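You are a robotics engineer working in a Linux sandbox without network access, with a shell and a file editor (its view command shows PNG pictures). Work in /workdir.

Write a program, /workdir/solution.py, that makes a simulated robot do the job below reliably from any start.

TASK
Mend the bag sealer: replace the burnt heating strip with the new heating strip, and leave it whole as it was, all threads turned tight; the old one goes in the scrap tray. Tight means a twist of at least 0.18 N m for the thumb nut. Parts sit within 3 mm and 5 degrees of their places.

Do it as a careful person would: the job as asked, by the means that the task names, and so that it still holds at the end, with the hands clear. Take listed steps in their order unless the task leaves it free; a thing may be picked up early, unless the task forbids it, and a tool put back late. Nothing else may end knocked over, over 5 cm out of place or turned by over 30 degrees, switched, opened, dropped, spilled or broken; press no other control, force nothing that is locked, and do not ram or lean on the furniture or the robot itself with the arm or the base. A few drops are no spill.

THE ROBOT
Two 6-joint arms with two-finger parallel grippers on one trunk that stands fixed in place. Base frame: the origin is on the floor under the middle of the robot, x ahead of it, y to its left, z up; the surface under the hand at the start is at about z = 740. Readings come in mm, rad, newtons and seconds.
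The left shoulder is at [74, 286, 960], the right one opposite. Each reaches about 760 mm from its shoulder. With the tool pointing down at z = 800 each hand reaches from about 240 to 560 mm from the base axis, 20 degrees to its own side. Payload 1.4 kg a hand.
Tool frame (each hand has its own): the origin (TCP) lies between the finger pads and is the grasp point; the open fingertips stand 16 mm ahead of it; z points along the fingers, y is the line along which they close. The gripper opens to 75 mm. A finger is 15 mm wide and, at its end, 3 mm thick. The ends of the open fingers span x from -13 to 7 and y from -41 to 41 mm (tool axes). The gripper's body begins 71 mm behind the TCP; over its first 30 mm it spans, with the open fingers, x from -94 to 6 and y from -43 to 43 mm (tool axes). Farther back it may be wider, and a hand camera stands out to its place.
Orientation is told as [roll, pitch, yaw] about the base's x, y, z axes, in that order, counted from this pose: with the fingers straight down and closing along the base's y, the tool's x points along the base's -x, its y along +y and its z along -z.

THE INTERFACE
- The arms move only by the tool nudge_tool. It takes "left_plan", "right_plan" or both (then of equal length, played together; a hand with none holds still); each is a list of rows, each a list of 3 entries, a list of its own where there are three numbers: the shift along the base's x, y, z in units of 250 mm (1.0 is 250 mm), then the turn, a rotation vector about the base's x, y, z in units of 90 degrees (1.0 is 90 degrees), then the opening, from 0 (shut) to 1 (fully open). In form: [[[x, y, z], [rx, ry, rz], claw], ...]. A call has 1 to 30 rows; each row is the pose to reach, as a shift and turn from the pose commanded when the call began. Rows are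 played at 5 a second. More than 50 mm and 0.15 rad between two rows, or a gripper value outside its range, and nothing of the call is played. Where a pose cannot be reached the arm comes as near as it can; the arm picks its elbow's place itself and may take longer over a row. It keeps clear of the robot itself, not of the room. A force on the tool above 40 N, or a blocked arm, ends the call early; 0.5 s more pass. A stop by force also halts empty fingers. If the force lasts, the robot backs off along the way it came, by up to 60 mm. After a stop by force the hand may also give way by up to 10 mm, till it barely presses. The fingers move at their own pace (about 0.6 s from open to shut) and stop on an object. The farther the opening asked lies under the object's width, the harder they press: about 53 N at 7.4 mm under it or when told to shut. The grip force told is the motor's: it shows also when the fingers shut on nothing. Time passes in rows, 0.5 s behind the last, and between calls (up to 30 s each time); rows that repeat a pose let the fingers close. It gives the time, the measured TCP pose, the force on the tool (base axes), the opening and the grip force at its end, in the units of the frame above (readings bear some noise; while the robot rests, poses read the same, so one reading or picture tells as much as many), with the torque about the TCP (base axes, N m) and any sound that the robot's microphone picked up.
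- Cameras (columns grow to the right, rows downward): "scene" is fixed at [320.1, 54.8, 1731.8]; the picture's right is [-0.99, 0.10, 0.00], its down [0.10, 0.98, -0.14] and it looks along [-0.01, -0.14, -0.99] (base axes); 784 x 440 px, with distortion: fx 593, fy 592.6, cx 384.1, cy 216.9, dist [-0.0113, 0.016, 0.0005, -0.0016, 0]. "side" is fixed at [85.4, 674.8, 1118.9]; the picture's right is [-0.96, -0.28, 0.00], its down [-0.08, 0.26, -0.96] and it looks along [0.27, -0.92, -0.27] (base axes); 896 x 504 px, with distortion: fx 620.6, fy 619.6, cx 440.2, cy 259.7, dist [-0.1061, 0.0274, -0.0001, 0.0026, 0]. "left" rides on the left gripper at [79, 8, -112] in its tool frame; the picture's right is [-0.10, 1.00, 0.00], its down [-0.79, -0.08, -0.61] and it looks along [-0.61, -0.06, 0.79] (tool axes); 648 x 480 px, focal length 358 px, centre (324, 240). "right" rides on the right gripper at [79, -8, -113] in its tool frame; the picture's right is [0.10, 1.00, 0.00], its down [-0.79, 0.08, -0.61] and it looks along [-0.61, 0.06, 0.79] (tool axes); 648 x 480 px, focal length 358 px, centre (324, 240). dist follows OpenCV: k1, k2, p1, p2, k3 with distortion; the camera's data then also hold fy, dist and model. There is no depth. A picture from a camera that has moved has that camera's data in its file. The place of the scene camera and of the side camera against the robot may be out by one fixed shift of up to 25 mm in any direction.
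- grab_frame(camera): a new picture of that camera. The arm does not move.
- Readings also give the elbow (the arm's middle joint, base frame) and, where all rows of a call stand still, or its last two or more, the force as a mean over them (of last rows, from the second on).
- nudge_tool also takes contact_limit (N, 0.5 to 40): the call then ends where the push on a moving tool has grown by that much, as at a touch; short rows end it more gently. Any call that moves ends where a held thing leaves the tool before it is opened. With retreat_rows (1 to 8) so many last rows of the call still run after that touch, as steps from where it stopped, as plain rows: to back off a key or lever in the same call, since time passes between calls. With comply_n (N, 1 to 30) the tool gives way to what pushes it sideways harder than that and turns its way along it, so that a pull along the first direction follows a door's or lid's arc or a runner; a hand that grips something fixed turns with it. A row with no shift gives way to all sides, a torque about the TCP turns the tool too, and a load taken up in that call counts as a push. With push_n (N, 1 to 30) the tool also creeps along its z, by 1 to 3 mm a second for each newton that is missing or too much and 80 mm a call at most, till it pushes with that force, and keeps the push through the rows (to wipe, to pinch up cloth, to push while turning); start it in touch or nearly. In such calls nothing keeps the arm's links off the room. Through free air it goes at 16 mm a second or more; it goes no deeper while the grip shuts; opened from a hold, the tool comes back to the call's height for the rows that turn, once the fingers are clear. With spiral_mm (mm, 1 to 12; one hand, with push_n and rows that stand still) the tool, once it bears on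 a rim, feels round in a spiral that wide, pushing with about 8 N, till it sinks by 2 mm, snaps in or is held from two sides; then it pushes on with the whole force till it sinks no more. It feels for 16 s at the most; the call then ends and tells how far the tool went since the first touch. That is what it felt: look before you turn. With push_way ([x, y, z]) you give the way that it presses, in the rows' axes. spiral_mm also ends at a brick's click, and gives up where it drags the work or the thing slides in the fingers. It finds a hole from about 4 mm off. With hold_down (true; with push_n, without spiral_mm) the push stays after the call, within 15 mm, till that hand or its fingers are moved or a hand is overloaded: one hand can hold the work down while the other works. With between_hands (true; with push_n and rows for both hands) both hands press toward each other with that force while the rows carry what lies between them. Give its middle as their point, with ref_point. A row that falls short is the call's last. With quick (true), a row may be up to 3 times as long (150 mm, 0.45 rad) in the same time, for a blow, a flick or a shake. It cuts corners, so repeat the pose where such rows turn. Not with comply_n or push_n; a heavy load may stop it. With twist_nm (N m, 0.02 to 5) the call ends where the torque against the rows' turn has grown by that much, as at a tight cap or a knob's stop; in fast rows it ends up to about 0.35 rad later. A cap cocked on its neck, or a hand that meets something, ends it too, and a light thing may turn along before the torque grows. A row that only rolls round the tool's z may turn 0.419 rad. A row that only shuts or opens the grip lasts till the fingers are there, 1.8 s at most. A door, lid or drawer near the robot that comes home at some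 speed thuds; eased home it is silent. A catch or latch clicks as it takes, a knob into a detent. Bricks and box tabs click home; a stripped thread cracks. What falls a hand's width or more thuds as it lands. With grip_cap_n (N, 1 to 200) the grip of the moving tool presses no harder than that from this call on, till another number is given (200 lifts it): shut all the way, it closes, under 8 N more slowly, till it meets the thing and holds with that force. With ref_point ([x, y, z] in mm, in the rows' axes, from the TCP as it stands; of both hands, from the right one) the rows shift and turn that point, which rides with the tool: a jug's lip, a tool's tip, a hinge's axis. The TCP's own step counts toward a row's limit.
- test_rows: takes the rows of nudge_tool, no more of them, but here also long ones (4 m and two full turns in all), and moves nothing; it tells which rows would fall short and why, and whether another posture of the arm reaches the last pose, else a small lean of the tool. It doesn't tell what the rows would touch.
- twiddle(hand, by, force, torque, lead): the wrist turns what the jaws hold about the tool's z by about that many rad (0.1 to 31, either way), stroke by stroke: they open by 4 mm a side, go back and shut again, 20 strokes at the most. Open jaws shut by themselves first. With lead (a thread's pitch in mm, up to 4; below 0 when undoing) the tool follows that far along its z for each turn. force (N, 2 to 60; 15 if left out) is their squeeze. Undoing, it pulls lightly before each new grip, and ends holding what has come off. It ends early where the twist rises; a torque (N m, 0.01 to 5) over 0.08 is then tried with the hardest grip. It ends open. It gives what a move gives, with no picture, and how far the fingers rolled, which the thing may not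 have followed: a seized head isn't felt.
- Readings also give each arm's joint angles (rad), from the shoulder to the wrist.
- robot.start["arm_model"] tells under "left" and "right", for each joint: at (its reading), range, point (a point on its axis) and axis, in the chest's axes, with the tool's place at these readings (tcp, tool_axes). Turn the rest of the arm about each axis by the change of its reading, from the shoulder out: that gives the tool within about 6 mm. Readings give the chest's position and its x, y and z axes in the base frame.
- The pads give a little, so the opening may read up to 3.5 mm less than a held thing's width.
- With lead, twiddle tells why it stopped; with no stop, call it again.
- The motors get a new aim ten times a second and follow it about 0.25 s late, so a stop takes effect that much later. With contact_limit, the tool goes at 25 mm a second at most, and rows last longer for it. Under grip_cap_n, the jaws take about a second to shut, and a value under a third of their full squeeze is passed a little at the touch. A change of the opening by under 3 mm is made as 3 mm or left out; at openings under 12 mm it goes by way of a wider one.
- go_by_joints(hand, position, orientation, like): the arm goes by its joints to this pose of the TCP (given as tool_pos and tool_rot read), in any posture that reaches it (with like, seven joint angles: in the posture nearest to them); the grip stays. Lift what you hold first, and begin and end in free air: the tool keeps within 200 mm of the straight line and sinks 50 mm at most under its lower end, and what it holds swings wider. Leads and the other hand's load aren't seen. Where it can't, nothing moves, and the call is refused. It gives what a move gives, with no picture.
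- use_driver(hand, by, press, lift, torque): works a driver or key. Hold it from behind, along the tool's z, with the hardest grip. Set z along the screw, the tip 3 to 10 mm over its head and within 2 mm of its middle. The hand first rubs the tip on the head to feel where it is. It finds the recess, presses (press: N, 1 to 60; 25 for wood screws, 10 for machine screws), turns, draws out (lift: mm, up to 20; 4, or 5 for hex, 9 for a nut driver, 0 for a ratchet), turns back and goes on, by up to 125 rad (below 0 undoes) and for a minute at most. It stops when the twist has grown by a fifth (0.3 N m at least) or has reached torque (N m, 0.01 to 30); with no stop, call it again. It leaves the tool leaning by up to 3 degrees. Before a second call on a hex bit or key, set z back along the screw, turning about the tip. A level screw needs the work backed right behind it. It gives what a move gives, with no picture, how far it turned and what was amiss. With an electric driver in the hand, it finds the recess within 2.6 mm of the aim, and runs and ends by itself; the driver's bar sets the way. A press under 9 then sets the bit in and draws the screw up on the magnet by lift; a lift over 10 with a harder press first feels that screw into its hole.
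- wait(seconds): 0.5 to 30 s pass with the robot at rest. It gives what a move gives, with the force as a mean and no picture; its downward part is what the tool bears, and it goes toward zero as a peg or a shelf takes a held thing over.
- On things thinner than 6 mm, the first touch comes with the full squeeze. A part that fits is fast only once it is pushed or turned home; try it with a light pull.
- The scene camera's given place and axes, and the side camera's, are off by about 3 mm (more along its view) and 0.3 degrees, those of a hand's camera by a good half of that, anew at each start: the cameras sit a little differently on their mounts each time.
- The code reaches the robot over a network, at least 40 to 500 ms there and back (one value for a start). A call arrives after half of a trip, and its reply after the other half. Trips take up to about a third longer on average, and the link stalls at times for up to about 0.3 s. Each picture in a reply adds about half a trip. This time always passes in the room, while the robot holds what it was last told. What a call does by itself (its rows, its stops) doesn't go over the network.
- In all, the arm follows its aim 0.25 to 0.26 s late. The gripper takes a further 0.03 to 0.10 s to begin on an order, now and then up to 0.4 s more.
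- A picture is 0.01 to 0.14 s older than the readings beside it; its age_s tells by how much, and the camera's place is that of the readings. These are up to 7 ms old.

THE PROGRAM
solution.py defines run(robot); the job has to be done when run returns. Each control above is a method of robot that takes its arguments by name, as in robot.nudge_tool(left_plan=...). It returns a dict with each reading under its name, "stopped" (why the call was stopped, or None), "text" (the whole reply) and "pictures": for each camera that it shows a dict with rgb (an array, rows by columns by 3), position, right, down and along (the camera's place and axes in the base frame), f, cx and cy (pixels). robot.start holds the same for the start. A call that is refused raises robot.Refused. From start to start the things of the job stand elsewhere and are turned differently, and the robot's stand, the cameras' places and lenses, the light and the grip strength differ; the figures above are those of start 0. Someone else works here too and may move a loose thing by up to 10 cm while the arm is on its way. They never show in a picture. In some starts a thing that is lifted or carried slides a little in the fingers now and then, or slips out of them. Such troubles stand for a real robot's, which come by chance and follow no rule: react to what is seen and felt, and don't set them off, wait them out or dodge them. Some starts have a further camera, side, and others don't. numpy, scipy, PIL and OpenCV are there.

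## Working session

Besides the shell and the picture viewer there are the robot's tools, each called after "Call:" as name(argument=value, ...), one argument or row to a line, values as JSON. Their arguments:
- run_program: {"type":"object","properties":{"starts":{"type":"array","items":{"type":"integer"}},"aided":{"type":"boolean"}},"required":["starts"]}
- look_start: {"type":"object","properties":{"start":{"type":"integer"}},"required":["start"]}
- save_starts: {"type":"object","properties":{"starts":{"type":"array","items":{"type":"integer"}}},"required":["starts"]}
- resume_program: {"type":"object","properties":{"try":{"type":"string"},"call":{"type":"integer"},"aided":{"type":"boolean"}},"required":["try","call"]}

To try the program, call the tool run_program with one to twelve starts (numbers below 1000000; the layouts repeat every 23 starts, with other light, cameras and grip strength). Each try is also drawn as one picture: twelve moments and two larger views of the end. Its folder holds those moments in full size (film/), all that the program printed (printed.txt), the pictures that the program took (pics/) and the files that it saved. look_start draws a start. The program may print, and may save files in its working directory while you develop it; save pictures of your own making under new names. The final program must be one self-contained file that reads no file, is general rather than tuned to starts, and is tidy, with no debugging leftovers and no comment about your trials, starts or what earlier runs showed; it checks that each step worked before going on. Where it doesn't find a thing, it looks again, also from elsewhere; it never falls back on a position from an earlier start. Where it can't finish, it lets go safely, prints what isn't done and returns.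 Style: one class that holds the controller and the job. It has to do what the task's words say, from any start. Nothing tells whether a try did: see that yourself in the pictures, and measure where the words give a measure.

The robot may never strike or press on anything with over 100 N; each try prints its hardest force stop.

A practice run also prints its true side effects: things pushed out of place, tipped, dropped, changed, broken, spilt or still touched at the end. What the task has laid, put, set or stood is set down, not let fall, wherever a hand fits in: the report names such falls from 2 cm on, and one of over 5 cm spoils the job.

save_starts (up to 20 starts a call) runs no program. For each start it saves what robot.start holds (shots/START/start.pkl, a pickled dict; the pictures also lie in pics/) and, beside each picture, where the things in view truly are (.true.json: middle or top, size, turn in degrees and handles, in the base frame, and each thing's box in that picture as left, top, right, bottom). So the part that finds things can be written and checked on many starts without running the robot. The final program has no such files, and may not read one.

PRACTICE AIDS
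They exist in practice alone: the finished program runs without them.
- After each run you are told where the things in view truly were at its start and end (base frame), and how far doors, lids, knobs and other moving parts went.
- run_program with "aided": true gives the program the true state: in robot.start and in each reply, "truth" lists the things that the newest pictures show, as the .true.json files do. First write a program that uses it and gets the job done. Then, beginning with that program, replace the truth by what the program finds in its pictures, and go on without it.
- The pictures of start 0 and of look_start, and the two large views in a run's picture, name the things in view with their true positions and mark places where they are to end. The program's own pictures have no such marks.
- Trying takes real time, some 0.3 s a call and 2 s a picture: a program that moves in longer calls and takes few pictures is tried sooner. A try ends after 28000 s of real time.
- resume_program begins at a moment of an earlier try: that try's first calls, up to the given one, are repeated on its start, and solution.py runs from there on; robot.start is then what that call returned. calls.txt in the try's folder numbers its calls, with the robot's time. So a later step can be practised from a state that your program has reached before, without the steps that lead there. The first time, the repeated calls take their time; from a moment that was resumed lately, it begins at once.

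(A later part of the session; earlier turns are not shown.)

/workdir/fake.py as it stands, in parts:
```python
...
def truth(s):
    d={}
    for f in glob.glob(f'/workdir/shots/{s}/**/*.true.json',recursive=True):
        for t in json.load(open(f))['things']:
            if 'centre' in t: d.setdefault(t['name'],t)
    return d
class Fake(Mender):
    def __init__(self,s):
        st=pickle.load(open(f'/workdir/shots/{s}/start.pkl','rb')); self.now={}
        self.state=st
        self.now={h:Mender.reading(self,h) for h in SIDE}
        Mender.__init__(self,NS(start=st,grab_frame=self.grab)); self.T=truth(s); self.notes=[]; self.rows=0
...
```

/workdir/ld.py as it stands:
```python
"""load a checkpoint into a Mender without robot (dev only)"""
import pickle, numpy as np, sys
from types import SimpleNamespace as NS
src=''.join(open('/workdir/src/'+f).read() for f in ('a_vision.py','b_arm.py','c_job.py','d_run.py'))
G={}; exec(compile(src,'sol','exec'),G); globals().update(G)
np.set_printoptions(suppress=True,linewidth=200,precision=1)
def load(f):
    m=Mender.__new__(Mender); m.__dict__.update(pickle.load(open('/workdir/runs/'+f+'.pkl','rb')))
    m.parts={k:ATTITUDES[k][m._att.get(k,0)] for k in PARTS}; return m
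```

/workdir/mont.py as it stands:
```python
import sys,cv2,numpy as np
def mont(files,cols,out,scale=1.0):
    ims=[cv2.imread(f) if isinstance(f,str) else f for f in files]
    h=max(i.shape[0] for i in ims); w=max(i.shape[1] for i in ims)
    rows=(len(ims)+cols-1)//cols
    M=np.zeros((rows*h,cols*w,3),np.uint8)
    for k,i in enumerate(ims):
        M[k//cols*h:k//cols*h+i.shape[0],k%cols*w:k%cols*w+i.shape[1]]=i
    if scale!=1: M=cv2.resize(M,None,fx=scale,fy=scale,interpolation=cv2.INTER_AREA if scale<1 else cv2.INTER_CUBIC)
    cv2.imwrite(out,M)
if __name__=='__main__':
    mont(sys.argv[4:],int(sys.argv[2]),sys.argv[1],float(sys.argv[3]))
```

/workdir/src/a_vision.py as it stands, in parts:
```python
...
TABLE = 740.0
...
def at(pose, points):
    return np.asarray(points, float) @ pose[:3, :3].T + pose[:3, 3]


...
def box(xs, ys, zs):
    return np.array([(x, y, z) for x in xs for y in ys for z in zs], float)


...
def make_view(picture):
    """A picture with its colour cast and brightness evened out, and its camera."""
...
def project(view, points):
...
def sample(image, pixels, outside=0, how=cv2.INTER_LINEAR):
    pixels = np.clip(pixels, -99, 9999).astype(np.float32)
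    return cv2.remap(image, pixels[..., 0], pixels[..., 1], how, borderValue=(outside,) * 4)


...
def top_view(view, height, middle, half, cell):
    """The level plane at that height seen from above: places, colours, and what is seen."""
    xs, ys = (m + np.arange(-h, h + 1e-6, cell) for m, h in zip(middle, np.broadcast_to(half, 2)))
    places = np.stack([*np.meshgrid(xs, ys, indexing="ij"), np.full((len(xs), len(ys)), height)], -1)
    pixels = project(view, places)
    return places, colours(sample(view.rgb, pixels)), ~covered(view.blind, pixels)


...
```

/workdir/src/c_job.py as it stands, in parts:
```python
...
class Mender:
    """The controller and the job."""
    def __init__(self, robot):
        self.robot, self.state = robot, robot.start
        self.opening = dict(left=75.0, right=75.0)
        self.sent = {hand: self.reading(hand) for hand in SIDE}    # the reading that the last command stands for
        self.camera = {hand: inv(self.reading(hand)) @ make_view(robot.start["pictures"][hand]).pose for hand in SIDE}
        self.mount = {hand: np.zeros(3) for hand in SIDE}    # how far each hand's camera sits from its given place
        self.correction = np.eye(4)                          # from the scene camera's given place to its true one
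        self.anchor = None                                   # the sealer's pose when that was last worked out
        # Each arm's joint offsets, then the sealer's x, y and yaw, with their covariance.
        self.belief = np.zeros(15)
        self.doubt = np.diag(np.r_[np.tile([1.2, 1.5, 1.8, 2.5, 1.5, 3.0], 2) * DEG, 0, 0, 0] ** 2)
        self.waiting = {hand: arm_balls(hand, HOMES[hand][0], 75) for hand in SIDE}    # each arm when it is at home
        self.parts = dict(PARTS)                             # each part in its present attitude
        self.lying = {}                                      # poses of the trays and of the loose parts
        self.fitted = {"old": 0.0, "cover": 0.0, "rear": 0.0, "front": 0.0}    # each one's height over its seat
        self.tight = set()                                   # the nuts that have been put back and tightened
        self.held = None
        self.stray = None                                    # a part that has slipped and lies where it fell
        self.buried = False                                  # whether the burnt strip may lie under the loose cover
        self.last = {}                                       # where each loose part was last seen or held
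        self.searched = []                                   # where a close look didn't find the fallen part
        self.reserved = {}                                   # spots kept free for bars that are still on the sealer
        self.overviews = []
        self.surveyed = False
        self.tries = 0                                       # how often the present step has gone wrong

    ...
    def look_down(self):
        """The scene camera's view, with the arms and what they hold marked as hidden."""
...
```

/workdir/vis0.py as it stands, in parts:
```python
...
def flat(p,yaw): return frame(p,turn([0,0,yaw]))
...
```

```bash
cd /workdir && grep -v "locate" runs/089_start227/log.txt | cut -c1-250 | sed -n 1,100p
```

```text
 772.1 #375 > regroup
 772.1 #375 > regroup
 772.1 #376 > find_things
 776.6 #377   nudge r n14 d[-149.7 -426.4   46.7] r[ -9.   18.7 -47.6]  -> [245.3, -336.9, 991.6] F[0.3, 0.5, 0.1] M[-0.03, 0.02, 0.0] w75.0 0N 
 776.6 #380    shift [ 1.46 -5.65  6.99  0.    0.   -1.04] mount [ 0.87  0.82 -1.32] [ 1.59 -2.55 -0.1 ] {'spares': '[ 348. -228.  744.] [ 0.  0. 78.]', 'scrap': '[432. 172. 744.] [  0.   0. 162.]', 'old': '[446.2 169.3 753. ] [ -0.    0.  -18.9]', '
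 776.6 #380    STRAY rear (7.0, 13) [ 340.5 -425.5  766.1] [-0.   0.  45.2] truth []
 776.6 #380 CHECKPOINT regroup 380
 776.6 #380 CHECKPOINT regroup 380
 776.6 #380 > recover
 776.6 #380 > drag_out rear
 776.6 #380 > way_to_hook rear
 776.6 #380 > examine rear
 787.5 #381   nudge r n3 d[ 0. -0. -0.] r[-0. -0.  0.]  -> [244.5, -337.0, 991.6] F[-0.2, -0.2, -0.6] M[-0.02, 0.0, 0.01] w49.0 0N 
 789.7 #382   nudge r n8 d[ 107.9  -82.1 -177.7] r[-5.   9.7 44.8]  -> [353.0, -419.4, 816.2] F[0.5, -0.4, 1.2] M[0.01, -0.01, 0.0] w49.0 0N 
 789.7 #383    EXAMINED rear (7.0, 13) 26.0  [ 339.2 -426.1  766. ] [ 0.   0.  44.2]
 789.7 #383 > way_to_roll rear
 789.7 #383    roll ('right', '[ 336.9 -428.4  764.7] [-180.    25.  -135.8]', '[ 226.1 -159.4  760.6] [ 0.  55.  84.2]') cpu 0.72
 789.7 #383 > approach rear
 792.9 #384   nudge r n6 d[ -7.1  -9.1 -21.6] r[ 24.8 -23.9  -0.5]  -> [344.7, -429.0, 793.7] F[-1.5, 1.6, 0.6] M[-0.04, 0.01, -0.05] w49.0 0N 
 794.2 #386   nudge r n2 d[0.2 0.8 3.6] r[ 0.2 -0.4  0.2]  -> [345.0, -427.2, 796.3] F[-0.7, 0.0, -0.3] M[-0.01, 0.02, 0.01] w49.0 0N 
 796.6 #387   nudge r n9 d[  0.4  -0.5 -31.2] r[-0.2 -0.2 -0.1] {'contact_limit': 15} -> [346.2, -428.5, 768.3] F[0.6, 0.0, 0.4] M[0.01, -0.02, -0.03] w49.0 0N 
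 797.6 #388   nudge r n2 d[ 0.  -0.  -2.4] r[-0.  0.  0.] {'contact_limit': 15} -> [346.6, -428.3, 765.0] F[-0.4, 0.7, 0.1] M[0.02, 0.01, -0.02] w49.0 0N 
 799.0 #389   nudge r n3 d[ 0. -0. -0.] r[-0.  0. -0.]  -> [345.8, -428.2, 764.2] F[0.6, 0.1, 0.3] M[0.0, 0.02, 0.0] w24.2 56N 
 799.0 #389 > lift
 801.4 #390   nudge r n9 d[-0.   0.  29.3] r[-0.1 -0.4 -0. ]  -> [344.6, -427.0, 790.8] F[0.7, 0.0, -0.3] M[0.05, 0.0, 0.03] w24.2 56N 
 801.4 #390 CHECKPOINT lift 390
 801.4 #390 > put
 805.3 #391   nudge r n16 d[-117.9  274.6   -3.8] r[-50.   23.1  36.2]  -> [227.8, -153.8, 789.9] F[0.5, 0.1, 0.7] M[0.01, -0.02, 0.01] w24.2 56N 
 806.5 #392   nudge r n3 d[ -0.7   1.1 -16.4] r[-0.6  0.2 -0.3]  -> [227.0, -152.9, 774.0] F[0.1, 0.6, 0.1] M[-0.01, 0.03, 0.0] w24.2 56N 
 808.0 #393   nudge r n5 d[  0.1   0.1 -15.6] r[ 0.1 -0.1 -0.2] {'contact_limit': 15} -> [227.3, -152.6, 763.6] F[0.6, -0.8, 3.0] M[0.02, 0.06, 0.05] w24.2 55N 
 809.2 #394   nudge r n3 d[-0.  -0.  -5.6] r[-0. -0. -0.] {'contact_limit': 15} -> [227.5, -153.1, 763.2] F[-0.5, 1.3, 5.1] M[0.0, -0.01, 0.0] w24.2 56N 
 810.2 #395   nudge r n2 d[-0.  -0.  -2.6] r[-0. -0. -0.] {'contact_limit': 15} -> [227.0, -153.5, 763.0] F[-1.7, -0.1, 5.0] M[-0.03, -0.01, 0.0] w24.2 56N 
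 811.2 #396   nudge r n2 d[-0.1 -0.7 12.9] r[-1.4  0.3  0.1]  -> [227.0, -154.1, 764.3] F[0.2, -0.2, 0.1] M[-0.04, 0.01, 0.03] w24.2 55N 
 812.6 #397   nudge r n3 d[ 0.  0. -0.] r[ 0. -0.  0.]  -> [226.9, -153.5, 763.7] F[0.1, 0.3, -0.4] M[0.03, 0.01, -0.02] w37.3 0N ['heard: thud']
 814.0 #398   nudge r n4 d[-0.2 -0.  29.3] r[-0.3  0.1  0.2]  -> [226.3, -154.1, 790.0] F[-0.3, 0.3, -0.3] M[0.01, -0.01, -0.01] w37.3 0N 
 814.0 #398 CHECKPOINT put 398
 814.0 #398 CHECKPOINT recover 398
 814.0 #398 > recover
 814.0 #398 > drag_out rear
 814.0 #398 > way_to_hook rear
 814.0 #398 > examine rear
 815.5 #399   nudge r n5 d[ 0.  -1.7 23.4] r[21.9  1.6 17.8]  -> [227.8, -153.0, 809.6] F[0.6, 0.9, 0.5] M[-0.01, 0.0, -0.01] w49.3 0N ['stops so far: 1', "stopped in row 5 (right hand): the arm was blocked (arm near the robot's body); the commanded 
 815.5 #399 !! SETBACK examine the right arm was stopped on its way
 815.5 #399 > regroup
 815.5 #399 > regroup
 816.7 #400   nudge r n3 d[ 0.1  0.  -0. ] r[ 0. -0.  0.]  -> [227.8, -153.0, 809.6] F[-0.5, 1.1, -0.4] M[0.02, -0.01, 0.03] w49.3 0N ['stops so far: 1']
 818.1 #401   nudge r n4 d[-0.2 -0.2 28.6] r[0. 0. 0.]  -> [226.5, -155.5, 836.6] F[0.6, 0.2, -0.4] M[-0.01, -0.03, -0.01] w49.3 0N ['stops so far: 1']
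 818.1 #402 > find_things
 822.5 #403   nudge r n15 d[  18.7 -182.1  158.2] r[ 14.  -12.  -97.5]  -> [245.2, -336.6, 994.4] F[0.4, -0.7, 0.5] M[-0.03, 0.03, 0.02] w49.3 0N ['stops so far: 1']
 835.3 #408   nudge l n4 d[ 34.5  19.6 -44.3] r[  9.6 -17.6   6.8]  -> [264.2, 418.3, 949.0] F[0.9, 0.3, 0.4] M[-0.03, 0.03, -0.02] w75.0 0N ['stops so far: 1']
 841.2 #410   nudge l n19 d[  19.3 -165.6   -1.4] r[  0.    0.2 -41.8]  -> [283.8, 252.7, 946.2] F[0.4, 0.3, 0.3] M[0.0, 0.02, 0.03] w75.0 0N ['stops so far: 1']
 845.4 #412   nudge l n6 d[   3.9 -165.1    1.1] r[ -0.2   0.2 -31.8]  -> [286.5, 89.3, 947.1] F[0.1, 1.0, -0.6] M[-0.01, 0.01, 0.0] w75.0 0N ['stops so far: 1']
 849.7 #414   nudge l n8 d[137.3 167.3   0.2] r[-0.1 -0.4 36.1]  -> [424.4, 255.5, 947.8] F[-0.9, 0.6, -0.4] M[0.01, -0.04, -0.02] w75.0 0N ['stops so far: 1']
 853.5 #416   nudge l n6 d[   3.3 -165.3   -0.6] r[  0.2   0.3 -23. ]  -> [427.2, 89.8, 948.0] F[-0.3, -0.9, -0.6] M[-0.01, 0.0, 0.02] w75.0 0N ['stops so far: 1']
 857.2 #418   nudge l n6 d[ -24.9 -157.1   -1. ] r[  0.2   0.1 -17.5]  -> [402.3, -68.3, 948.0] F[-1.7, -0.2, -1.0] M[0.0, -0.02, 0.03] w75.0 0N ['stops so far: 1']
 863.5 #420   nudge l n16 d[-173.8  467.3   45.9] r[ 3.7 20.7 70.5]  -> [227.6, 400.1, 992.0] F[-0.5, -0.9, 0.3] M[0.0, -0.01, 0.04] w75.0 0N ['stops so far: 1']
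 865.3 #421   nudge r n6 d[ 32.3 -81.1 -42.4] r[ -4.1 -19.9 -29.3]  -> [277.8, -416.9, 954.1] F[1.1, -0.3, 0.3] M[0.02, -0.02, -0.01] w75.0 0N ['stops so far: 1']
 869.4 #423   nudge r n7 d[ 16.2 173.5  -2. ] r[-0.1 -0.1 41.8]  -> [292.5, -244.5, 951.2] F[-0.9, -0.4, -1.2] M[0.01, -0.02, -0.03] w75.0 0N ['stops so far: 1']
 873.7 #425   nudge r n6 d[ -3.3 173.5  -0.4] r[-0.4 -0.  31.9]  -> [290.9, -71.3, 951.7] F[0.5, 0.3, -0.6] M[0.0, 0.05, 0.0] w75.0 0N ['stops so far: 1']
 878.1 #427   nudge r n8 d[ 143.4 -170.1   -1.7] r[ -0.1   0.3 -36.2]  -> [435.3, -239.3, 950.0] F[-0.5, 0.8, 0.3] M[0.01, -0.01, -0.01] w75.0 0N ['stops so far: 1']
 881.8 #429   nudge r n6 d[ -5.8 169.5  -0.8] r[ 0.2  0.1 22.8]  -> [428.3, -69.9, 950.5] F[-1.1, 0.5, -0.2] M[-0.02, 0.01, -0.01] w75.0 0N ['stops so far: 1']
 885.4 #431   nudge r n6 d[-34.2 158.7  -2.8] r[-0.3 -0.  17.9]  -> [395.8, 88.9, 948.2] F[-0.9, -1.2, -1.1] M[0.0, 0.0, -0.02] w75.0 0N ['stops so far: 1']
 885.4 #432    shift [ 1.45 -6.55  6.72  0.    0.   -1.  ] mount [ 0.87  0.82 -1.32] [ 1.59 -2.55 -0.1 ] {'spares': '[ 348. -232.  744.] [ 0.  0. 78.]', 'scrap': '[432. 172. 744.] [  0.   0. 162.]', 'old': '[446.  168.7 753. ] [ -0.    0.  -18.9]', '
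 885.4 #432    STRAY rear (7.0, 13) [486.7 -53.9 766. ] [ -0.    0.  143.5] truth []
 885.4 #432 CHECKPOINT regroup 432
 885.4 #432 CHECKPOINT regroup 432
 885.4 #432 > recover
 885.4 #432 > drag_out rear
 885.4 #432 > way_to_hook rear
 885.4 #432 > examine rear
 885.4 #432 !! SETBACK examine the rear nut isn't where it seemed to be
 885.4 #432 > regroup
 885.4 #432 > regroup
 885.4 #433 > find_things
 891.6 #434   nudge r n14 d[-150.2 -425.7   47.2] r[ -9.2  18.8 -47.7]  -> [243.8, -338.3, 993.1] F[0.7, 0.3, 0.0] M[0.02, -0.01, 0.03] w75.0 0N ['stops so far: 1']
 904.7 #439   nudge l n7 d[  55.8 -147.5  -44.5] r[  3.  -19.9 -35. ]  -> [284.3, 252.0, 948.0] F[0.1, -0.1, 0.8] M[0.0, -0.03, -0.01] w75.0 0N ['stops so far: 1']
 908.8 #441   nudge l n6 d[   3.4 -164.4   -0.7] r[ -0.   -0.3 -31.1]  -> [287.1, 87.6, 947.1] F[0.3, 0.5, 0.3] M[0.01, -0.01, 0.02] w75.0 0N ['stops so far: 1']
 913.2 #443   nudge l n8 d[136.7 169.    0.2] r[-0.4  0.2 35.8]  -> [423.7, 256.4, 947.5] F[-0.5, 0.0, -0.4] M[0.0, -0.02, 0.01] w75.0 0N ['stops so far: 1']
 917.0 #445   nudge l n6 d[   4.  -166.2   -0.3] r[ -0.    0.4 -22.8]  -> [428.3, 90.1, 948.4] F[0.5, -0.4, 0.4] M[0.0, 0.02, 0.01] w75.0 0N ['stops so far: 1']
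 920.5 #447   nudge l n6 d[ -26.  -157.4   -1.4] r[  0.2   0.  -17.8]  -> [402.3, -66.5, 947.4] F[1.7, -1.4, 0.5] M[0.01, 0.06, 0.01] w75.0 0N ['stops so far: 1']
 926.8 #449   nudge l n16 d[-173.8  465.5   46.5] r[ 3.8 20.4 70.4]  -> [229.4, 398.8, 991.9] F[-0.7, -1.1, -0.4] M[0.05, -0.03, 0.0] w75.0 0N ['stops so far: 1']
 928.6 #450   nudge r n6 d[ 33.7 -79.4 -41.1] r[ -4.9 -20.4 -29.8]  -> [277.8, -418.4, 952.5] F[0.8, 0.1, 1.1] M[-0.01, 0.02, -0.02] w75.0 0N ['stops so far: 1']
 932.7 #452   nudge r n7 d[ 16.2 175.   -0.4] r[ 0.  -0.2 42. ]  -> [292.5, -242.5, 951.7] F[-0.3, 0.3, 0.1] M[-0.02, 0.02, 0.0] w75.0 0N ['stops so far: 1']
 937.0 #454   nudge r n6 d[ -3.3 171.5  -0.9] r[-0.   0.2 31.7]  -> [290.6, -71.2, 951.2] F[-1.0, -0.2, -0.1] M[0.05, 0.0, 0.03] w75.0 0N ['stops so far: 1']
 941.4 #456   nudge r n8 d[ 143.7 -170.2   -1.2] r[ -0.1   0.1 -35.8]  -> [435.2, -240.1, 950.7] F[1.4, 0.3, 0.2] M[0.0, 0.03, 0.05] w75.0 0N ['stops so far: 1']
 945.2 #458   nudge r n6 d[ -5.7 170.3  -1.5] r[-0.1  0.2 22.6]  -> [429.2, -72.7, 948.8] F[-1.2, -1.1, -0.3] M[-0.01, -0.03, -0.01] w75.0 0N ['stops so far: 1']
 949.0 #460   nudge r n6 d[-35.1 161.5  -1.1] r[-0.  -0.2 18.1]  -> [394.7, 90.8, 948.7] F[-2.1, -1.0, -0.5] M[0.02, -0.02, 0.03] w75.0 0N ['stops so far: 1']
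 949.0 #461    shift [ 1.67 -6.47  6.25  0.    0.   -1.02] mount [ 0.87  0.82 -1.32] [ 1.59 -2.55 -0.1 ] {'spares': '[ 348. -232.  744.] [ 0.  0. 78.]', 'scrap': '[432. 172. 744.] [  0.   0. 162.]', 'old': '[446.2 168.7 753. ] [ -0.    0.  -18.8]'}
 954.7 #463   nudge r n14 d[-149.1 -427.6   46.7] r[ -9.1  19.  -47.9]  -> [245.4, -336.6, 992.9] F[1.0, -0.5, 0.9] M[-0.02, 0.02, -0.02] w75.0 0N ['stops so far: 1']
 956.7 #464   nudge l n7 d[  54.  -146.2  -44.4] r[  2.7 -19.9 -34.9]  -> [282.8, 252.3, 948.1] F[-0.9, 0.8, -1.3] M[0.05, 0.02, -0.01] w75.0 0N ['stops so far: 1']
 958.7 #466   nudge l n6 d[   4.9 -164.7   -0.8] r[ -0.   -0.1 -31.4]  -> [287.0, 88.6, 947.1] F[0.3, -0.7, 0.8] M[0.02, 0.07, 0.02] w75.0 0N ['stops so far: 1']
 961.1 #468   nudge l n8 d[136.8 168.    0.2] r[ 0. -0. 36.]  -> [423.7, 255.5, 946.6] F[-0.9, -0.8, -0.2] M[-0.02, -0.04, -0.01] w75.0 0N ['stops so far: 1']
 963.0 #470   nudge l n6 d[   4.  -165.3    0.6] r[ -0.    0.2 -22.7]  -> [428.5, 91.0, 948.9] F[-1.7, 1.4, 0.5] M[-0.03, 0.01, 0.01] w75.0 0N ['stops so far: 1']
 965.0 #472   nudge l n6 d[ -26.2 -158.3   -1.9] r[ -0.1  -0.1 -17.7]  -> [401.9, -66.5, 948.2] F[-1.0, 0.9, -1.1] M[0.02, -0.03, 0.0] w75.0 0N ['stops so far: 1']
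 968.9 #474   nudge l n16 d[-173.4  465.5   45.7] r[ 3.8 21.  70.3]  -> [229.4, 397.3, 991.0] F[-0.5, -0.4, -0.9] M[0.01, -0.01, -0.03] w75.0 0N ['stops so far: 1']
 970.7 #475   nudge r n6 d[ 32.1 -81.1 -40.9] r[ -4.6 -20.1 -29.7]  -> [276.8, -418.2, 951.9] F[0.3, -0.4, 0.3] M[0.02, 0.03, 0.0] w75.0 0N ['stops so far: 1']
 972.9 #477   nudge r n7 d[ 17.2 174.8   0.2] r[-0.1 -0.1 41.8]  -> [292.1, -244.2, 952.0] F[-0.5, -0.8, 0.2] M[0.03, -0.05, 0.01] w75.0 0N ['stops so far: 1']
 974.8 #479   nudge r n6 d[ -2.9 173.2  -1.2] r[-0.  -0.1 31.7]  -> [290.4, -71.2, 952.0] F[0.1, -0.6, -0.5] M[0.01, 0.0, 0.0] w75.0 0N ['stops so far: 1']
 977.2 #481   nudge r n8 d[ 143.9 -170.2   -2. ] r[ -0.    0.3 -35.7]  -> [433.8, -239.6, 950.2] F[-0.5, 0.2, 0.5] M[-0.02, 0.0, 0.05] w75.0 0N ['stops so far: 1']
 979.1 #483   nudge r n6 d[ -4.3 169.8  -1. ] r[-0.1  0.3 22.4]  -> [429.4, -69.8, 949.7] F[1.4, 1.5, 1.3] M[-0.02, 0.02, -0.03] w75.0 0N ['stops so far: 1']
```

View /workdir/runs/089_start227/film.png

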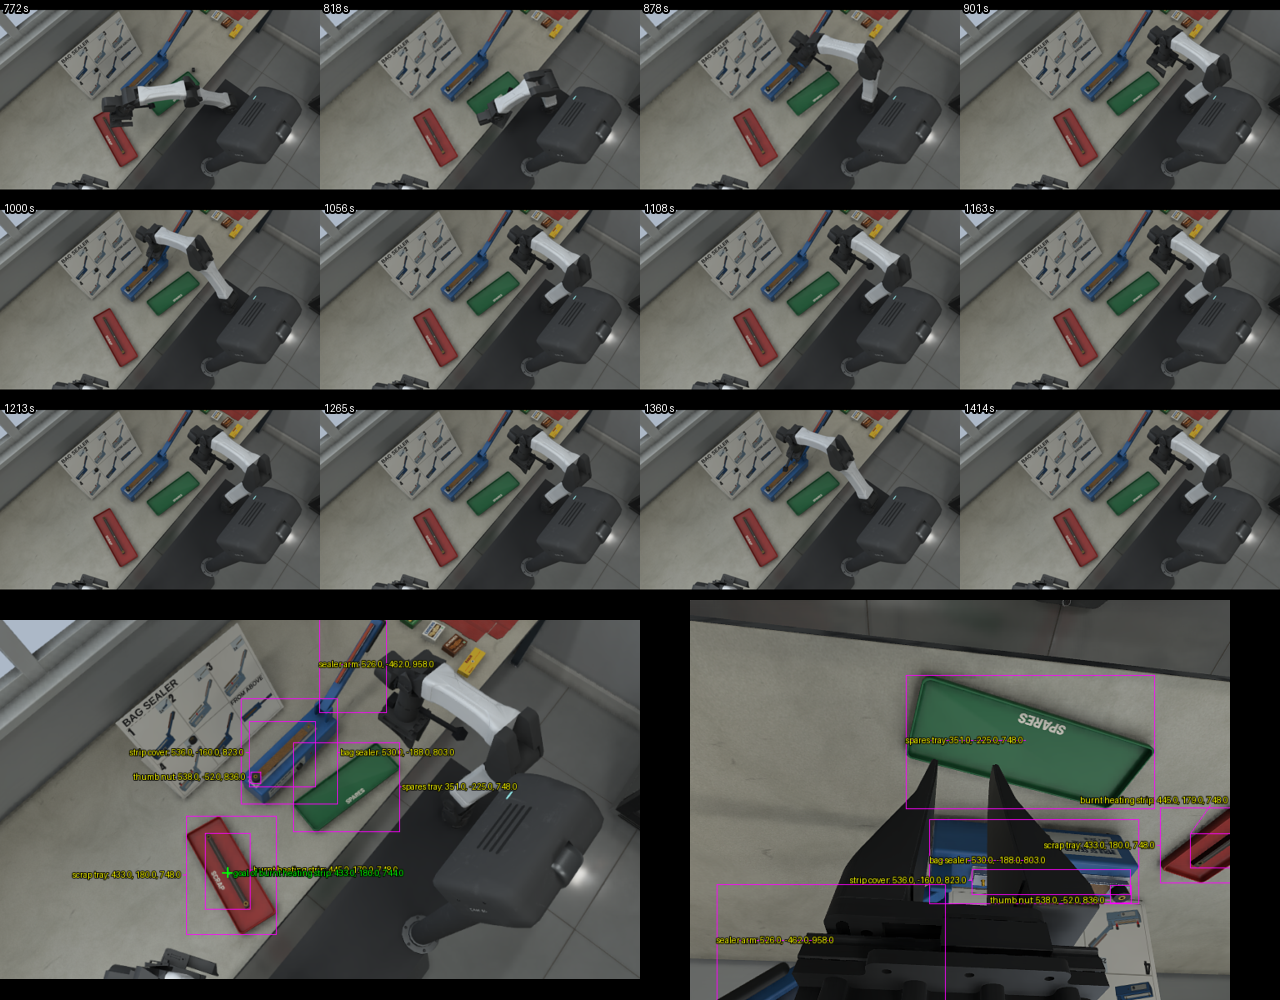

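```bash
cd /workdir && sed -n '/^def colours/,/^def search/p' src/a_vision.py | head -75; cat > t58.py <<'E'
from ld import *
from mont import mont
m=load('089_start227/ck380')
ims=[]
for v in m.overviews[:3]:
    places,maps,seen=top_view(v,TABLE,(340,-65),(290,540),2)
    px=project(v,places).astype(np.float32)
    im=cv2.remap(np.clip(v.rgb[...,::-1]*1.1,0,255).astype('u1'),px[...,0],px[...,1],cv2.INTER_LINEAR)
    b=((maps['table']+maps['green']>0.5)&seen)
    im2=im.copy(); im2[b,1]=255; im2[~seen]//=3
    for I in (im,im2):
        for x in (150,200,250,300):
            if places[0,0,0]!=places[1,0,0]: i=np.argmin(abs(places[:,0,0]-x)); I[i,::6]=(0,0,255)
            else: i=np.argmin(abs(places[0,:,0]-x)); I[::6,i]=(0,0,255)
    ims+=[im,im2]
print(places[0,0],places[-1,-1],ims[0].shape)
mont(ims,2 if ims[0].shape[0]<ims[0].shape[1] else 6,'v/a.png')
E
python3 t58.py
```

```text
def colours(rgb):
    """How much each pixel looks like each material, from 0 to 1."""
    r, g, b = np.moveaxis(rgb, -1, 0)
    red, yellow, blue, light = (r - g) / (r + 10), (g - b) / (g + 10), (b - r) / (b + 10), (r + g + b) / 3
    peak, tint = rgb.max(-1), np.ptp(rgb, axis=-1) / (light + 25)
    grey, window = ramp(tint, 0.34, 0.22), np.ones((11, 11), np.uint8)
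    ridge = light / (cv2.morphologyEx(light, cv2.MORPH_OPEN, window) + 1)
    groove = peak / (cv2.morphologyEx(peak, cv2.MORPH_CLOSE, window) + 1)
    bright = ramp(light / (cv2.blur(light, window.shape) + 1), 1.0, 1.2) * ramp(light, 100, 130)
    return dict(
        blue=ramp(blue, 0.22, 0.42) * ramp(b - g, 0, 10),
        steel=ramp(blue, 0.03, 0.08) * ramp(blue, 0.42, 0.3) * ramp(b - g, 0, 5),
        red=ramp(red, 0.36, 0.48),
        green=ramp((g - r) / (g + 10), 0.2, 0.35) * ramp(g - b, 0, 10),
        brown=ramp(red, 0.08, 0.16) * ramp(red, 0.48, 0.4) * ramp(yellow, 0.08, 0.18),
        brass=ramp(yellow, 0.1, 0.3) * ramp(red, 0.3, 0.22) * ramp(red, -0.08, 0.0),
        cream=bright * ramp(ridge, 1.03, 1.15) * grey,
        dark=ramp(light, 125, 90) * grey,
        burnt=ramp(groove, 0.88, 0.68) * ramp(tint, 0.5, 0.32),
        table=ramp(light, 80, 110) * grey)


def top_view(view, height, middle, half, cell):
    """The level plane at that height seen from above: places, colours, and what is seen."""
    xs, ys = (m + np.arange(-h, h + 1e-6, cell) for m, h in zip(middle, np.broadcast_to(half, 2)))
    places = np.stack([*np.meshgrid(xs, ys, indexing="ij"), np.full((len(xs), len(ys)), height)], -1)
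    pixels = project(view, places)
    return places, colours(sample(view.rgb, pixels)), ~covered(view.blind, pixels)


def distinct(tried, about, apart):
    """Of many (score, pose), the best three poses that lie so far apart along their own axes."""
    best = []
    for _, pose in sorted(tried, key=lambda entry: -entry[0]):
        steps = ((at(inv(other) @ pose, about) - about) / apart for other in best)
        if len(best) < 3 and all(np.linalg.norm(step) > 1 for step in steps):
            best.append(pose)
    return best


def search(view, pattern, height, middle, half, yaws):
[  50. -605.  740.] [630. 475. 740.] (291, 541, 3)
```

View /workdir/v/a.png

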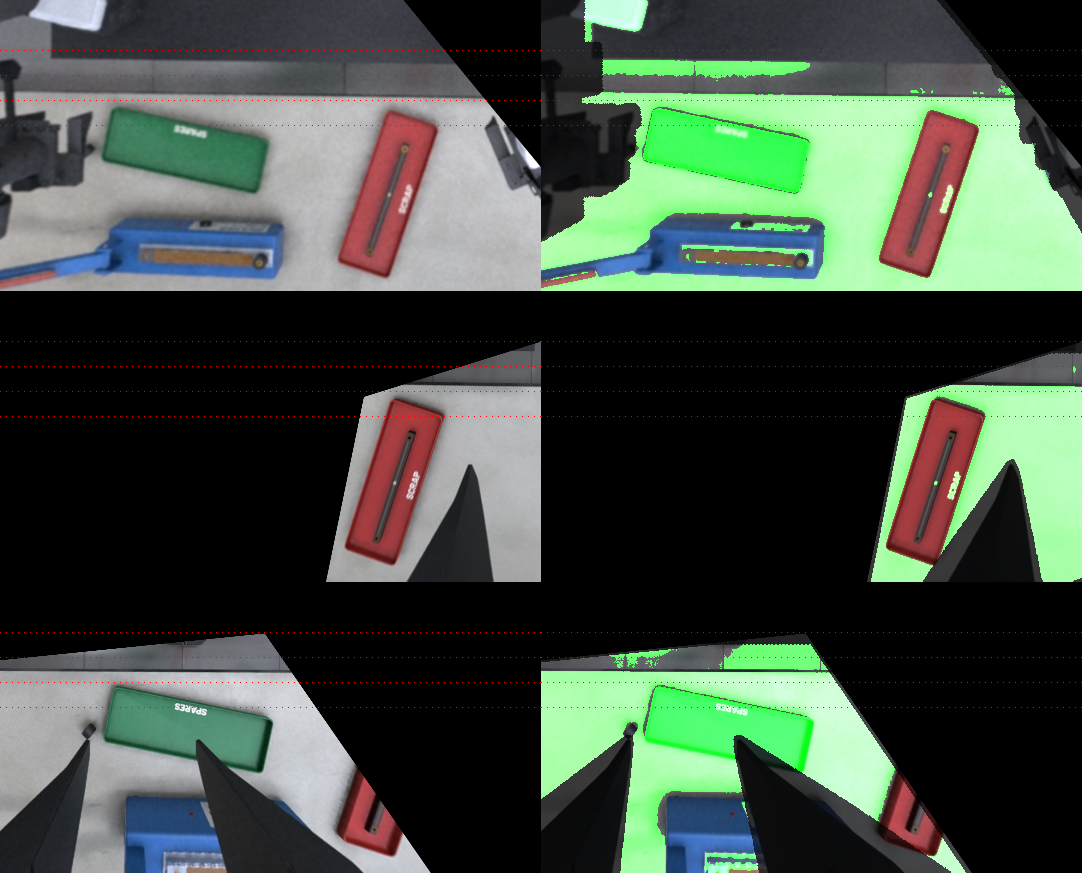

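```bash
cd /workdir; ls shots | sort -n | tr '\n' ' '; cat > t59.py <<'E'
from ld import *
from mont import mont
ims=[]
for s in range(23):
    st=pickle.load(open(f'shots/{s}/start.pkl','rb')); v=make_view(st['pictures']['scene'])
    places,maps,seen=top_view(v,TABLE,(220,-50),(130,600),2.5)
    px=project(v,places).astype(np.float32)
    im=cv2.remap(np.clip(v.rgb[...,::-1]*1.1,0,255).astype('u1'),px[...,0],px[...,1],cv2.INTER_LINEAR)
    for x in (150,200,250,300):
        i=np.argmin(abs(places[:,0,0]-x)); im[i,::8]=(0,0,255)
    cv2.putText(im,str(s),(3,15),0,0.5,(0,255,255),2); im[-2:]=0
    ims.append(im)
mont(ims,3,'v/a.png')
E
python3 t59.py
```

```text
0 1 2 3 4 5 6 7 8 9 10 11 12 13 14 15 16 17 18 19 20 21 22 23000 23001 23002 23003 23004 23005 23006 23007 23008 23009 23010 23011 23012 23013 23014 23015 23016 23017 23018 23019 23020 23032 23055 23078 23101 23124 23147 23170 23193 23216 23239 23262 23285 23308 23331 23354 23377 23400 23423 23446 
```

View /workdir/v/a.png

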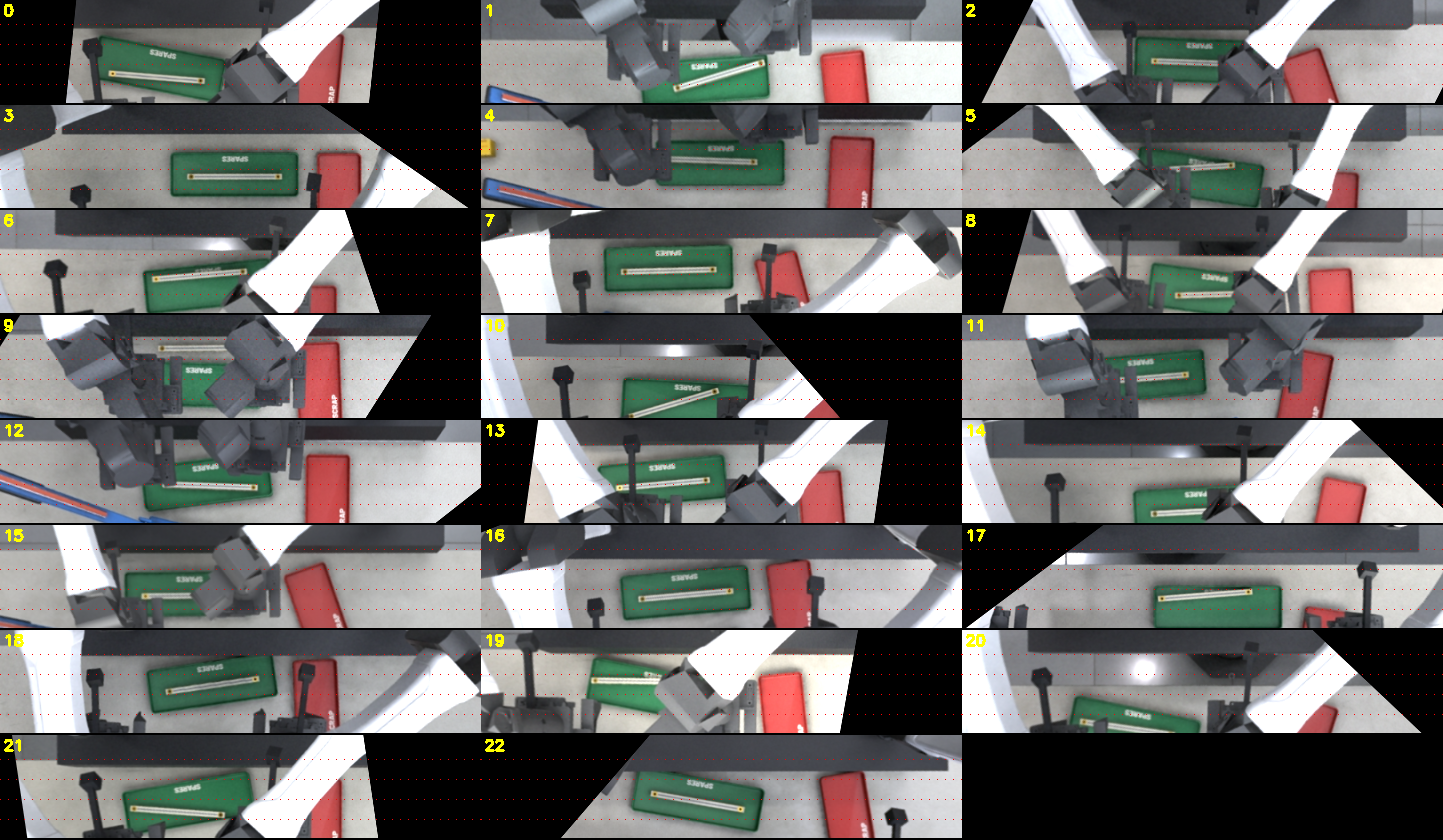

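```bash
cd /workdir && sed -n 60,120p fake.py; cat > t60.py <<'E'
from fake import *
import os
def rows_of(view,q):
    places, maps, seen = top_view(view, TABLE, (260, -50), (110, 550), 5)
    light = sample(view.rgb, project(view, places)).mean(-1)
    light[~seen | (maps["green"] + maps["red"] + maps["blue"] > 0.3)] = np.nan
    return places[:,0,0], np.nanpercentile(light, q, axis=1), np.isfinite(light).sum(1)
np.set_printoptions(linewidth=250,precision=0,suppress=True)
import warnings; warnings.simplefilter('ignore')
for s in sorted(map(int,os.listdir('shots')),key=lambda s:(s%23,s)):
    if s>23020: continue
    st=pickle.load(open(f'shots/{s}/start.pkl','rb')); m=Mender(NS(start=st,grab_frame=lambda camera: dict(pictures=st['pictures']))); v=m.look_down()
    xs,r,n=rows_of(v,60); lev=np.nanmedian(r[-16:])
    print('%5d %2d'%(s,s%23),' '.join('%3.0f'%(100*x/lev) for x in r[:30]), '|',xs[r<0.8*lev].max(initial=150), n.min())
E
python3 t60.py
```

```text
        return dict(pictures={camera:p})
    def spot_sealer(self,v,shown=0): return self.sealer()
    def survey(self):
        self.surveyed=True; T=self.T; c=T['strip cover']
        self.belief[12:]=*c['centre'][:2],np.radians(c['yaw']+180)
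        for h in SIDE:
            self.go(h,HOMES[h][-1],75)
        self.look_over()
        for k,n in (('spares','spares tray'),('scrap','scrap tray')): self.lying[k]=flat((*T[n]['centre'][:2],744),np.radians(T[n]['yaw']))
        n=T['new heating strip']; self.lying['new']=flat((*n['centre'][:2],n['centre'][2]+4.5),np.radians(n['yaw']))
if __name__=='__main__':
    for s in (map(int,sys.argv[1:]) if sys.argv[1:] else range(23)):
        m=Fake(s); t=time.process_time()
        try: m.run(); r='ok'
        except Setback as e: r='SETBACK '+str(e)
        print(s,r,' '.join(m.notes),'t%.0f cpu%.0f leaf%.0f apart%.0f'%(m.rows*.2,time.process_time()-t,m.leaf,m.apart),flush=True)
    0  0  29  29  55  66  67  68  68  68  69  69  72  72  68  61  61  84  74  90  94  94  94  95  96 100 100  99 100  98 101 102 | 230.0 9
23000  0  32  61  79  77  77  76  78  81  82  84  84  88  92  93  91  82  83  82  81  83  86  83  92  94  96 102 107 118 118 116 | 180.0 9
    1  1  72  72  72  72  72  71  70  70  77 106 104  98  88  83  80  80  89 103 103 103 104 106 106 106 105 106 106 105 105 105 | 190.0 100
23001  1  80  79  79  78  75  74  90  95  94  93  93  91  91  90  88  90  97 100 102 105 106 106 107 105 104 102  99 102 103 102 | 175.0 21
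    2  2  38  36  36  80  90  90  91  93  93  94  96  97 100 101 101 101 100  99  97  98  97  99 100 102 103 106 106 106 107 107 | 160.0 54
23002  2  97  97  97  95 101 101 100 100 100 100 100 101 104 105 100 104 101 105 102 108 107 108 108 109 107 106 106  99 101 100 | 150.0 78
    3  3  36  36  41  95  96  97  97  99  98  96  93  93  98  97  98  99  97  97  97  96  95  93  80 110 104  87 100 103 101 101 | 320.0 22
23003  3  79  80  80  81  82  80  74  65  56  48  83  84  88 100 105  80  82  83  86  89  58 126 106 103  45  83  93  94  94  94 | 310.0 6
    4  4  91  92  93  92  96 100 105 105 106 105 104 104 103 103 101  98  97  97 103 104 104 105 105 104 104 104 105 105  98  98 | 150.0 52
23004  4  90  91  90  90  91  92  94  94  99  99 100 100  99 100  99  99  98  97  99  99 101 102 103 107 108 108 109 110 110 103 | 150.0 61
    5  5  42  42  42  41  41  39  65  89  90  94  93  93  93  93  93  95  97  97  98  97  99  99  99  99 100 100 101 101 101 101 | 180.0 91
23005  5  84  85  93  99  83  76  73  73  68  94 102 111 111 113  81  90  90  84  90  90  93  91  98  94  95  96  99 105 107 107 | 190.0 3
    6  6  34  53  83  84  84  85  85  86  88  89  88  88  86  84  83  85  91  82  89  91  95 100  98  97  97 100 101 101  99 100 | 155.0 21
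23006  6  31  38  67  70  72  73  74  74  73  78  75  73  70  66  61  55  52  50  77  88  92  90  82  82  71  75  95  98  98  99 | 275.0 8
    7  7  44  39  71  94  80  54  91 111 102 109 109 109 109 109 109 110  91 102  96 105  91  98 101 101 101 101 103 104  80  83 | 175.0 15
23007  7  30  58  72  74  78  80  85  87  85  87  88  87  86  87  88  88  63 100  89  89  85  86  86  85  85  86 118 117  85  83 | 230.0 15
    8  8  42  41  37  36  56  68  67  67  67  67  67  76 102 100  96  91 103 108 113 111 110 110 110 114 116 118 119 118 118  98 | 205.0 51
23008  8  44  56  68  66  67  60  97  98  97  95  90  87  85  83  83  81  94 102  86  88  90  92 102  70 115 105 113  77 102 102 | 285.0 0
    9  9 106 107 108 111 111 112 113 116 117 118 119 118 120 121 120 119 119 120 121 122 122 122 123 122 121 122 123 124 123 123 | 150.0 22
23009  9  88  90  91  91  92  93  94  95  97  97  98  99  99  99  99  99  99 100 101 102 104 105 106 107 107 106 107 106 106 106 | 150.0 87
   10 10  32  32  39  81  83  83  83  84  87  87  89  89  90  90  87  85  81  76  70  61  56  69  94  95  98  98  95  97  98  97 | 350.0 0
23010 10  29  29  31  53  67  68  68  69  69  73  95  97  97  98  97  95  93  89  81  71  61  94  98  98 101 103  98 100  99 100 | 350.0 9
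   11 11  72  79  89  92  94  95  96  98 102 102 104 105 107 107 107 107 107 107 106 106 106 106 108 109 110 111 111 111 110 109 | 155.0 63
23011 11  73  78  84  86  87  86  88  91  98 104 102 101 102 102 102 101 102  98  96  95  95  96  99 100 104 103 106 104 104 103 | 155.0 76
   12 12  87  94  97  99 100 101 101 102 104 107 108 107 108 109 110 111 112 112 112 107 110 109 109 109 115 115 115 110 102 101 | 150.0 79
23012 12  82  89  98 100 101 102 103 103 105 108 109 110 110 111 112 112 113 112 111 111 108 108 106 104 113 115 115 113 113 113 | 150.0 77
   13 13  38  69  67  64  60  58  55  95  99 100 100 101 101 102 103 103 103 101 102 102 102 103 103 103 103 103 103 103 103 101 | 180.0 10
23013 13  75  76  77  76  71  68  69  83 113  94 103 106  95 104 118 120 105 107 106 111 111 114 118 119 119 119 119 120 114  89 | 180.0 10
   14 14  31  41  42  42  42  43  43  64  71  72  71  72  72  73  74  74  73  72  70  70  69  69  72 105 103 103 104 105 105 106 | 260.0 44
23014 14  25  24  24  24  24  47  53  52  51  48  71  76  76  76  75  74  75  75  74  73  71  68  61  54  48  50 103  98 100 103 | 275.0 15
   15 15  32  32  68  84  85  86  88  89  89  91  94  96  98  99  99  99  99 100 100 100 100 100  99 100 102 102 104 104 104 104 | 160.0 80
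23015 15  87  88  90  90  90  92  94  96  98  98  98  99  99 100 100 100 100  99  99 100 103 106 107 108 108 107 107 107 104 103 | 150.0 73
   16 16  43  42  43  43  43  71  83  82  81  81  86  91  95  98 108 115 117 117  90  90  90 102 106 108 110 109  97 102 103 101 | 175.0 17
23016 16 102 103 104 105 104 103 106 104 104 111 112 111 110 110 110 110 112 112 113 114 117 115 119 117 118 119 119 119 119 119 | 150.0 18
   17 17  50  50  70  73  72  71  71  70 106 111 110 109 108 106 107 108 107 107 107 111 111 115 117 119 117 116 115 113 111 107 | 185.0 66
23017 17  73  72  71  71  71  72  73  72  80 122 126 126 126 126 126 125 125 125 125 126 127 128 128 127 128 126 117 113 103  97 | 185.0 86
   18 18  42  73  74  81  87  90  92  98 100 103 104 101 101  99  97  97 101  96  97  99  99 101  99  97  95  98  98  97  99  98 | 160.0 17
23018 18  27  58  60  60  61  63  87  88  91  92  93  95  96  98  97  99  98  97  97  97  96  98 102 104 107 108 107 107 106 106 | 175.0 57
   19 19  63  71  80  98 100 101 102 103 105 106 107 106  92  83  98 102 104 110 110 109 110 110 110 111 110 110 109 108 108 107 | 365.0 18
23019 19  29  29  30  33  77  77  79  80  81  81  78  77  75  70  68  77  99 106  80 108 108 108 108 109 109 110 111 111 111 110 | 240.0 10
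   20 20  64  66  66  67  68  72  72  73  74  72  74  73  74  74  72  70  69  74  76  78  78  79  78  78  80  82  86  87  85  98 | 270.0 26
23020 20  27  56  59  58  58  58  59  64  64  64  65  65  65  65  64  64  60  65  70  71  73  74  74  74  75  76  77  77  89  93 | 285.0 33
   21 21  23  23  23  29  50  64  65  67  68  66  65  63  58  81  92  94  92  95  96  96  95  95  95  91  93  94  97  98  97  99 | 210.0 7
   22 22  42  42  42  42  42  42  66  88  89  91  95  97 100 102 103 108 103 104  99  99  97  98  99 102 104 105 104 104 102 103 | 180.0 56
```

```bash
cd /workdir && for d in runs/0[3-8]*_start*; do s=${d##*start}; l=$((s%23)); if [ $l = 20 -o $l = 14 ] && [ -f $d/log.txt ]; then echo "$d L$l: $(grep '   spot' $d/log.txt | sed 's/.*spot \([a-z]\)[a-z]* \[ *\([0-9.]*\) *\([-0-9.]*\).*\[.* \([-0-9.]*\) *\].*/\1(\2,\3,\4)/' | uniq | tr '\n' ' ' | cut -c1-260)"; fi; done; python3 - <<'E'
import sys; sys.path.insert(0,'/workdir')
from fake import *
for s in range(23):
    T=truth(s); xs=[]
    for n in ('spares tray','scrap tray'):
        P=flat((*T[n]['centre'][:2],744),np.radians(T[n]['yaw'])); xs.append(at(P,box((-160,160),(-55,55),(0,)))[:,0].min())
    print(s,np.round(xs),T['bag sealer']['centre'][0],end=' | ')
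E
```

```text
runs/032_start37 L14: r(435.,25.,84.2) r(225.,-215.,99.2) l(510.,85.,-25.5) r(435.,40.,84.1) r(225.,-215.,99.1) r(345.,-275.,80.) r(225.,-215.,99.1) r(435.,40.,84.3) r(435.,40.,84.6) 
runs/032_start43 L20: r(405.,-5.,12.2) r(390.,40.,12.2) r(450.,-50.,-17.3) r(390.,10.,12.3) r(420.,-320.,71.8) r(255.,-170.,88.1) r(405.,25.,12.6) 
runs/050_start83 L14: r(435.,25.,84.2) r(240.,-275.,99.2) l(510.,85.,-25.5) r(435.,40.,84.3) r(240.,-275.,99.3) r(345.,-275.,80.) r(240.,-275.,99.4) l(225.,40.,-95.5) r(225.,40.,84.5) r(435.,40.,84.5) 
runs/050_start89 L20: r(405.,10.,11.6) r(375.,55.,11.6) r(450.,-50.,32.7) r(390.,10.,12.2) r(375.,55.,12.2) r(420.,-320.,71.8) r(375.,55.,12.1) r(420.,10.,12.1) 
runs/052_start60 L14: r(465.,40.,68.9) r(225.,-200.,98.9) r(420.,100.,48.) r(450.,10.,69.5) r(225.,-200.,99.5) r(345.,-275.,80.) r(225.,-200.,99.1) r(450.,10.,69.2) 
runs/053_start106 L14: r(465.,40.,69.5) r(285.,-365.,54.5) l(420.,115.,-27.2) r(450.,10.,69.5) r(225.,-200.,99.5) r(345.,-275.,80.) r(225.,-200.,99.2) r(450.,10.,69.3) 
runs/053_start66 L20: r(405.,10.,12.2) r(225.,-215.,87.2) r(450.,-35.,9.2) r(285.,-65.,72.2) r(390.,-485.,72.2) r(420.,-320.,71.8) r(420.,70.,-17.8) r(270.,-110.,72.5) 
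runs/054_start112 L20: r(405.,10.,12.3) r(375.,55.,12.3) r(450.,-35.,9.2) r(405.,25.,12.8) r(315.,115.,162.8) r(420.,-305.,74.2) r(315.,115.,162.9) r(270.,-80.,73.3) 
runs/057_start112 L20: r(330.,-455.,-29.9) 
runs/058_start129 L14: r(435.,25.,84.2) r(225.,-215.,99.2) l(375.,145.,-26.2) r(435.,40.,84.2) r(225.,-215.,99.2) r(300.,-275.,45.9) r(225.,-155.,84.2) r(435.,40.,84.3) 
runs/058_start135 L20: r(405.,10.,11.8) r(375.,55.,11.8) r(315.,115.,58.4) r(405.,10.,12.2) r(375.,55.,12.2) r(300.,-440.,-30.3) r(375.,55.,12.1) r(390.,-5.,12.5) 
runs/064_start152 L14: r(465.,40.,69.1) r(270.,-395.,-95.9) l(420.,100.,-29.1) r(450.,10.,69.2) r(270.,-395.,-95.8) r(405.,40.,-15.4) r(240.,-215.,99.1) r(450.,10.,69.1) 
runs/064_start158 L20: r(405.,10.,12.) r(375.,55.,12.) r(300.,115.,60.) r(405.,10.,12.3) r(375.,55.,12.3) r(315.,-455.,-31.3) r(375.,55.,12.3) r(390.,-5.,12.7) 
runs/067_start175 L14: r(435.,25.,84.7) r(225.,-215.,99.7) l(375.,145.,-26.2) r(435.,25.,84.6) r(225.,-215.,99.6) r(300.,-275.,45.9) r(225.,-290.,99.3) r(435.,25.,84.4) 
runs/067_start181 L20: r(405.,10.,11.5) r(240.,-185.,71.5) r(375.,70.,49.6) r(270.,-110.,72.) r(405.,-350.,72.) r(300.,-425.,-27.5) r(405.,-350.,72.) r(270.,-110.,72.3) 
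runs/069_start198 L14: r(465.,40.,69.1) r(240.,-305.,99.1) l(420.,100.,-29.1) r(450.,10.,69.3) r(240.,-305.,99.3) r(315.,-275.,65.6) r(240.,-305.,99.2) r(450.,10.,69.2) 
runs/069_start204 L20: r(405.,10.,12.) r(240.,-185.,72.) r(390.,85.,49.4) r(405.,10.,12.3) r(240.,-185.,72.3) r(345.,-440.,-26.2) r(240.,-185.,72.2) r(405.,10.,12.3) 
runs/087_start227 L20: r(405.,10.,12.1) r(345.,-500.,-47.9) r(375.,70.,49.6) r(390.,-5.,12.3) r(345.,-500.,-47.7) r(345.,-425.,16.3) r(345.,-515.,-47.8) r(390.,-5.,12.6) 
runs/088_start227 L20: 
runs/089_start227 L20: 
0 [171. 161.] 472.0 | 1 [229. 218.] 468.0 | 2 [171. 197.] 446.0 | 3 [215. 217.] 467.0 | 4 [193. 182.] 442.0 | 5 [166. 228.] 445.0 | 6 [210. 278.] 460.0 | 7 [183. 195.] 441.0 | 8 [210. 220.] 466.0 | 9 [210. 164.] 434.0 | 10 [244. 212.] 485.0 | 11 [172. 169.] 445.0 | 12 [172. 178.] 423.0 | 13 [180. 221.] 473.0 | 14 [257. 238.] 502.0 | 15 [194. 172.] 415.0 | 16 [187. 172.] 443.0 | 17 [243. 295.] 445.0 | 18 [158. 173.] 451.0 | 19 [161. 196.] 460.0 | 20 [263. 264.] 531.0 | 21 [167. 187.] 487.0 | 22 [161. 171.] 478.0 | 
```

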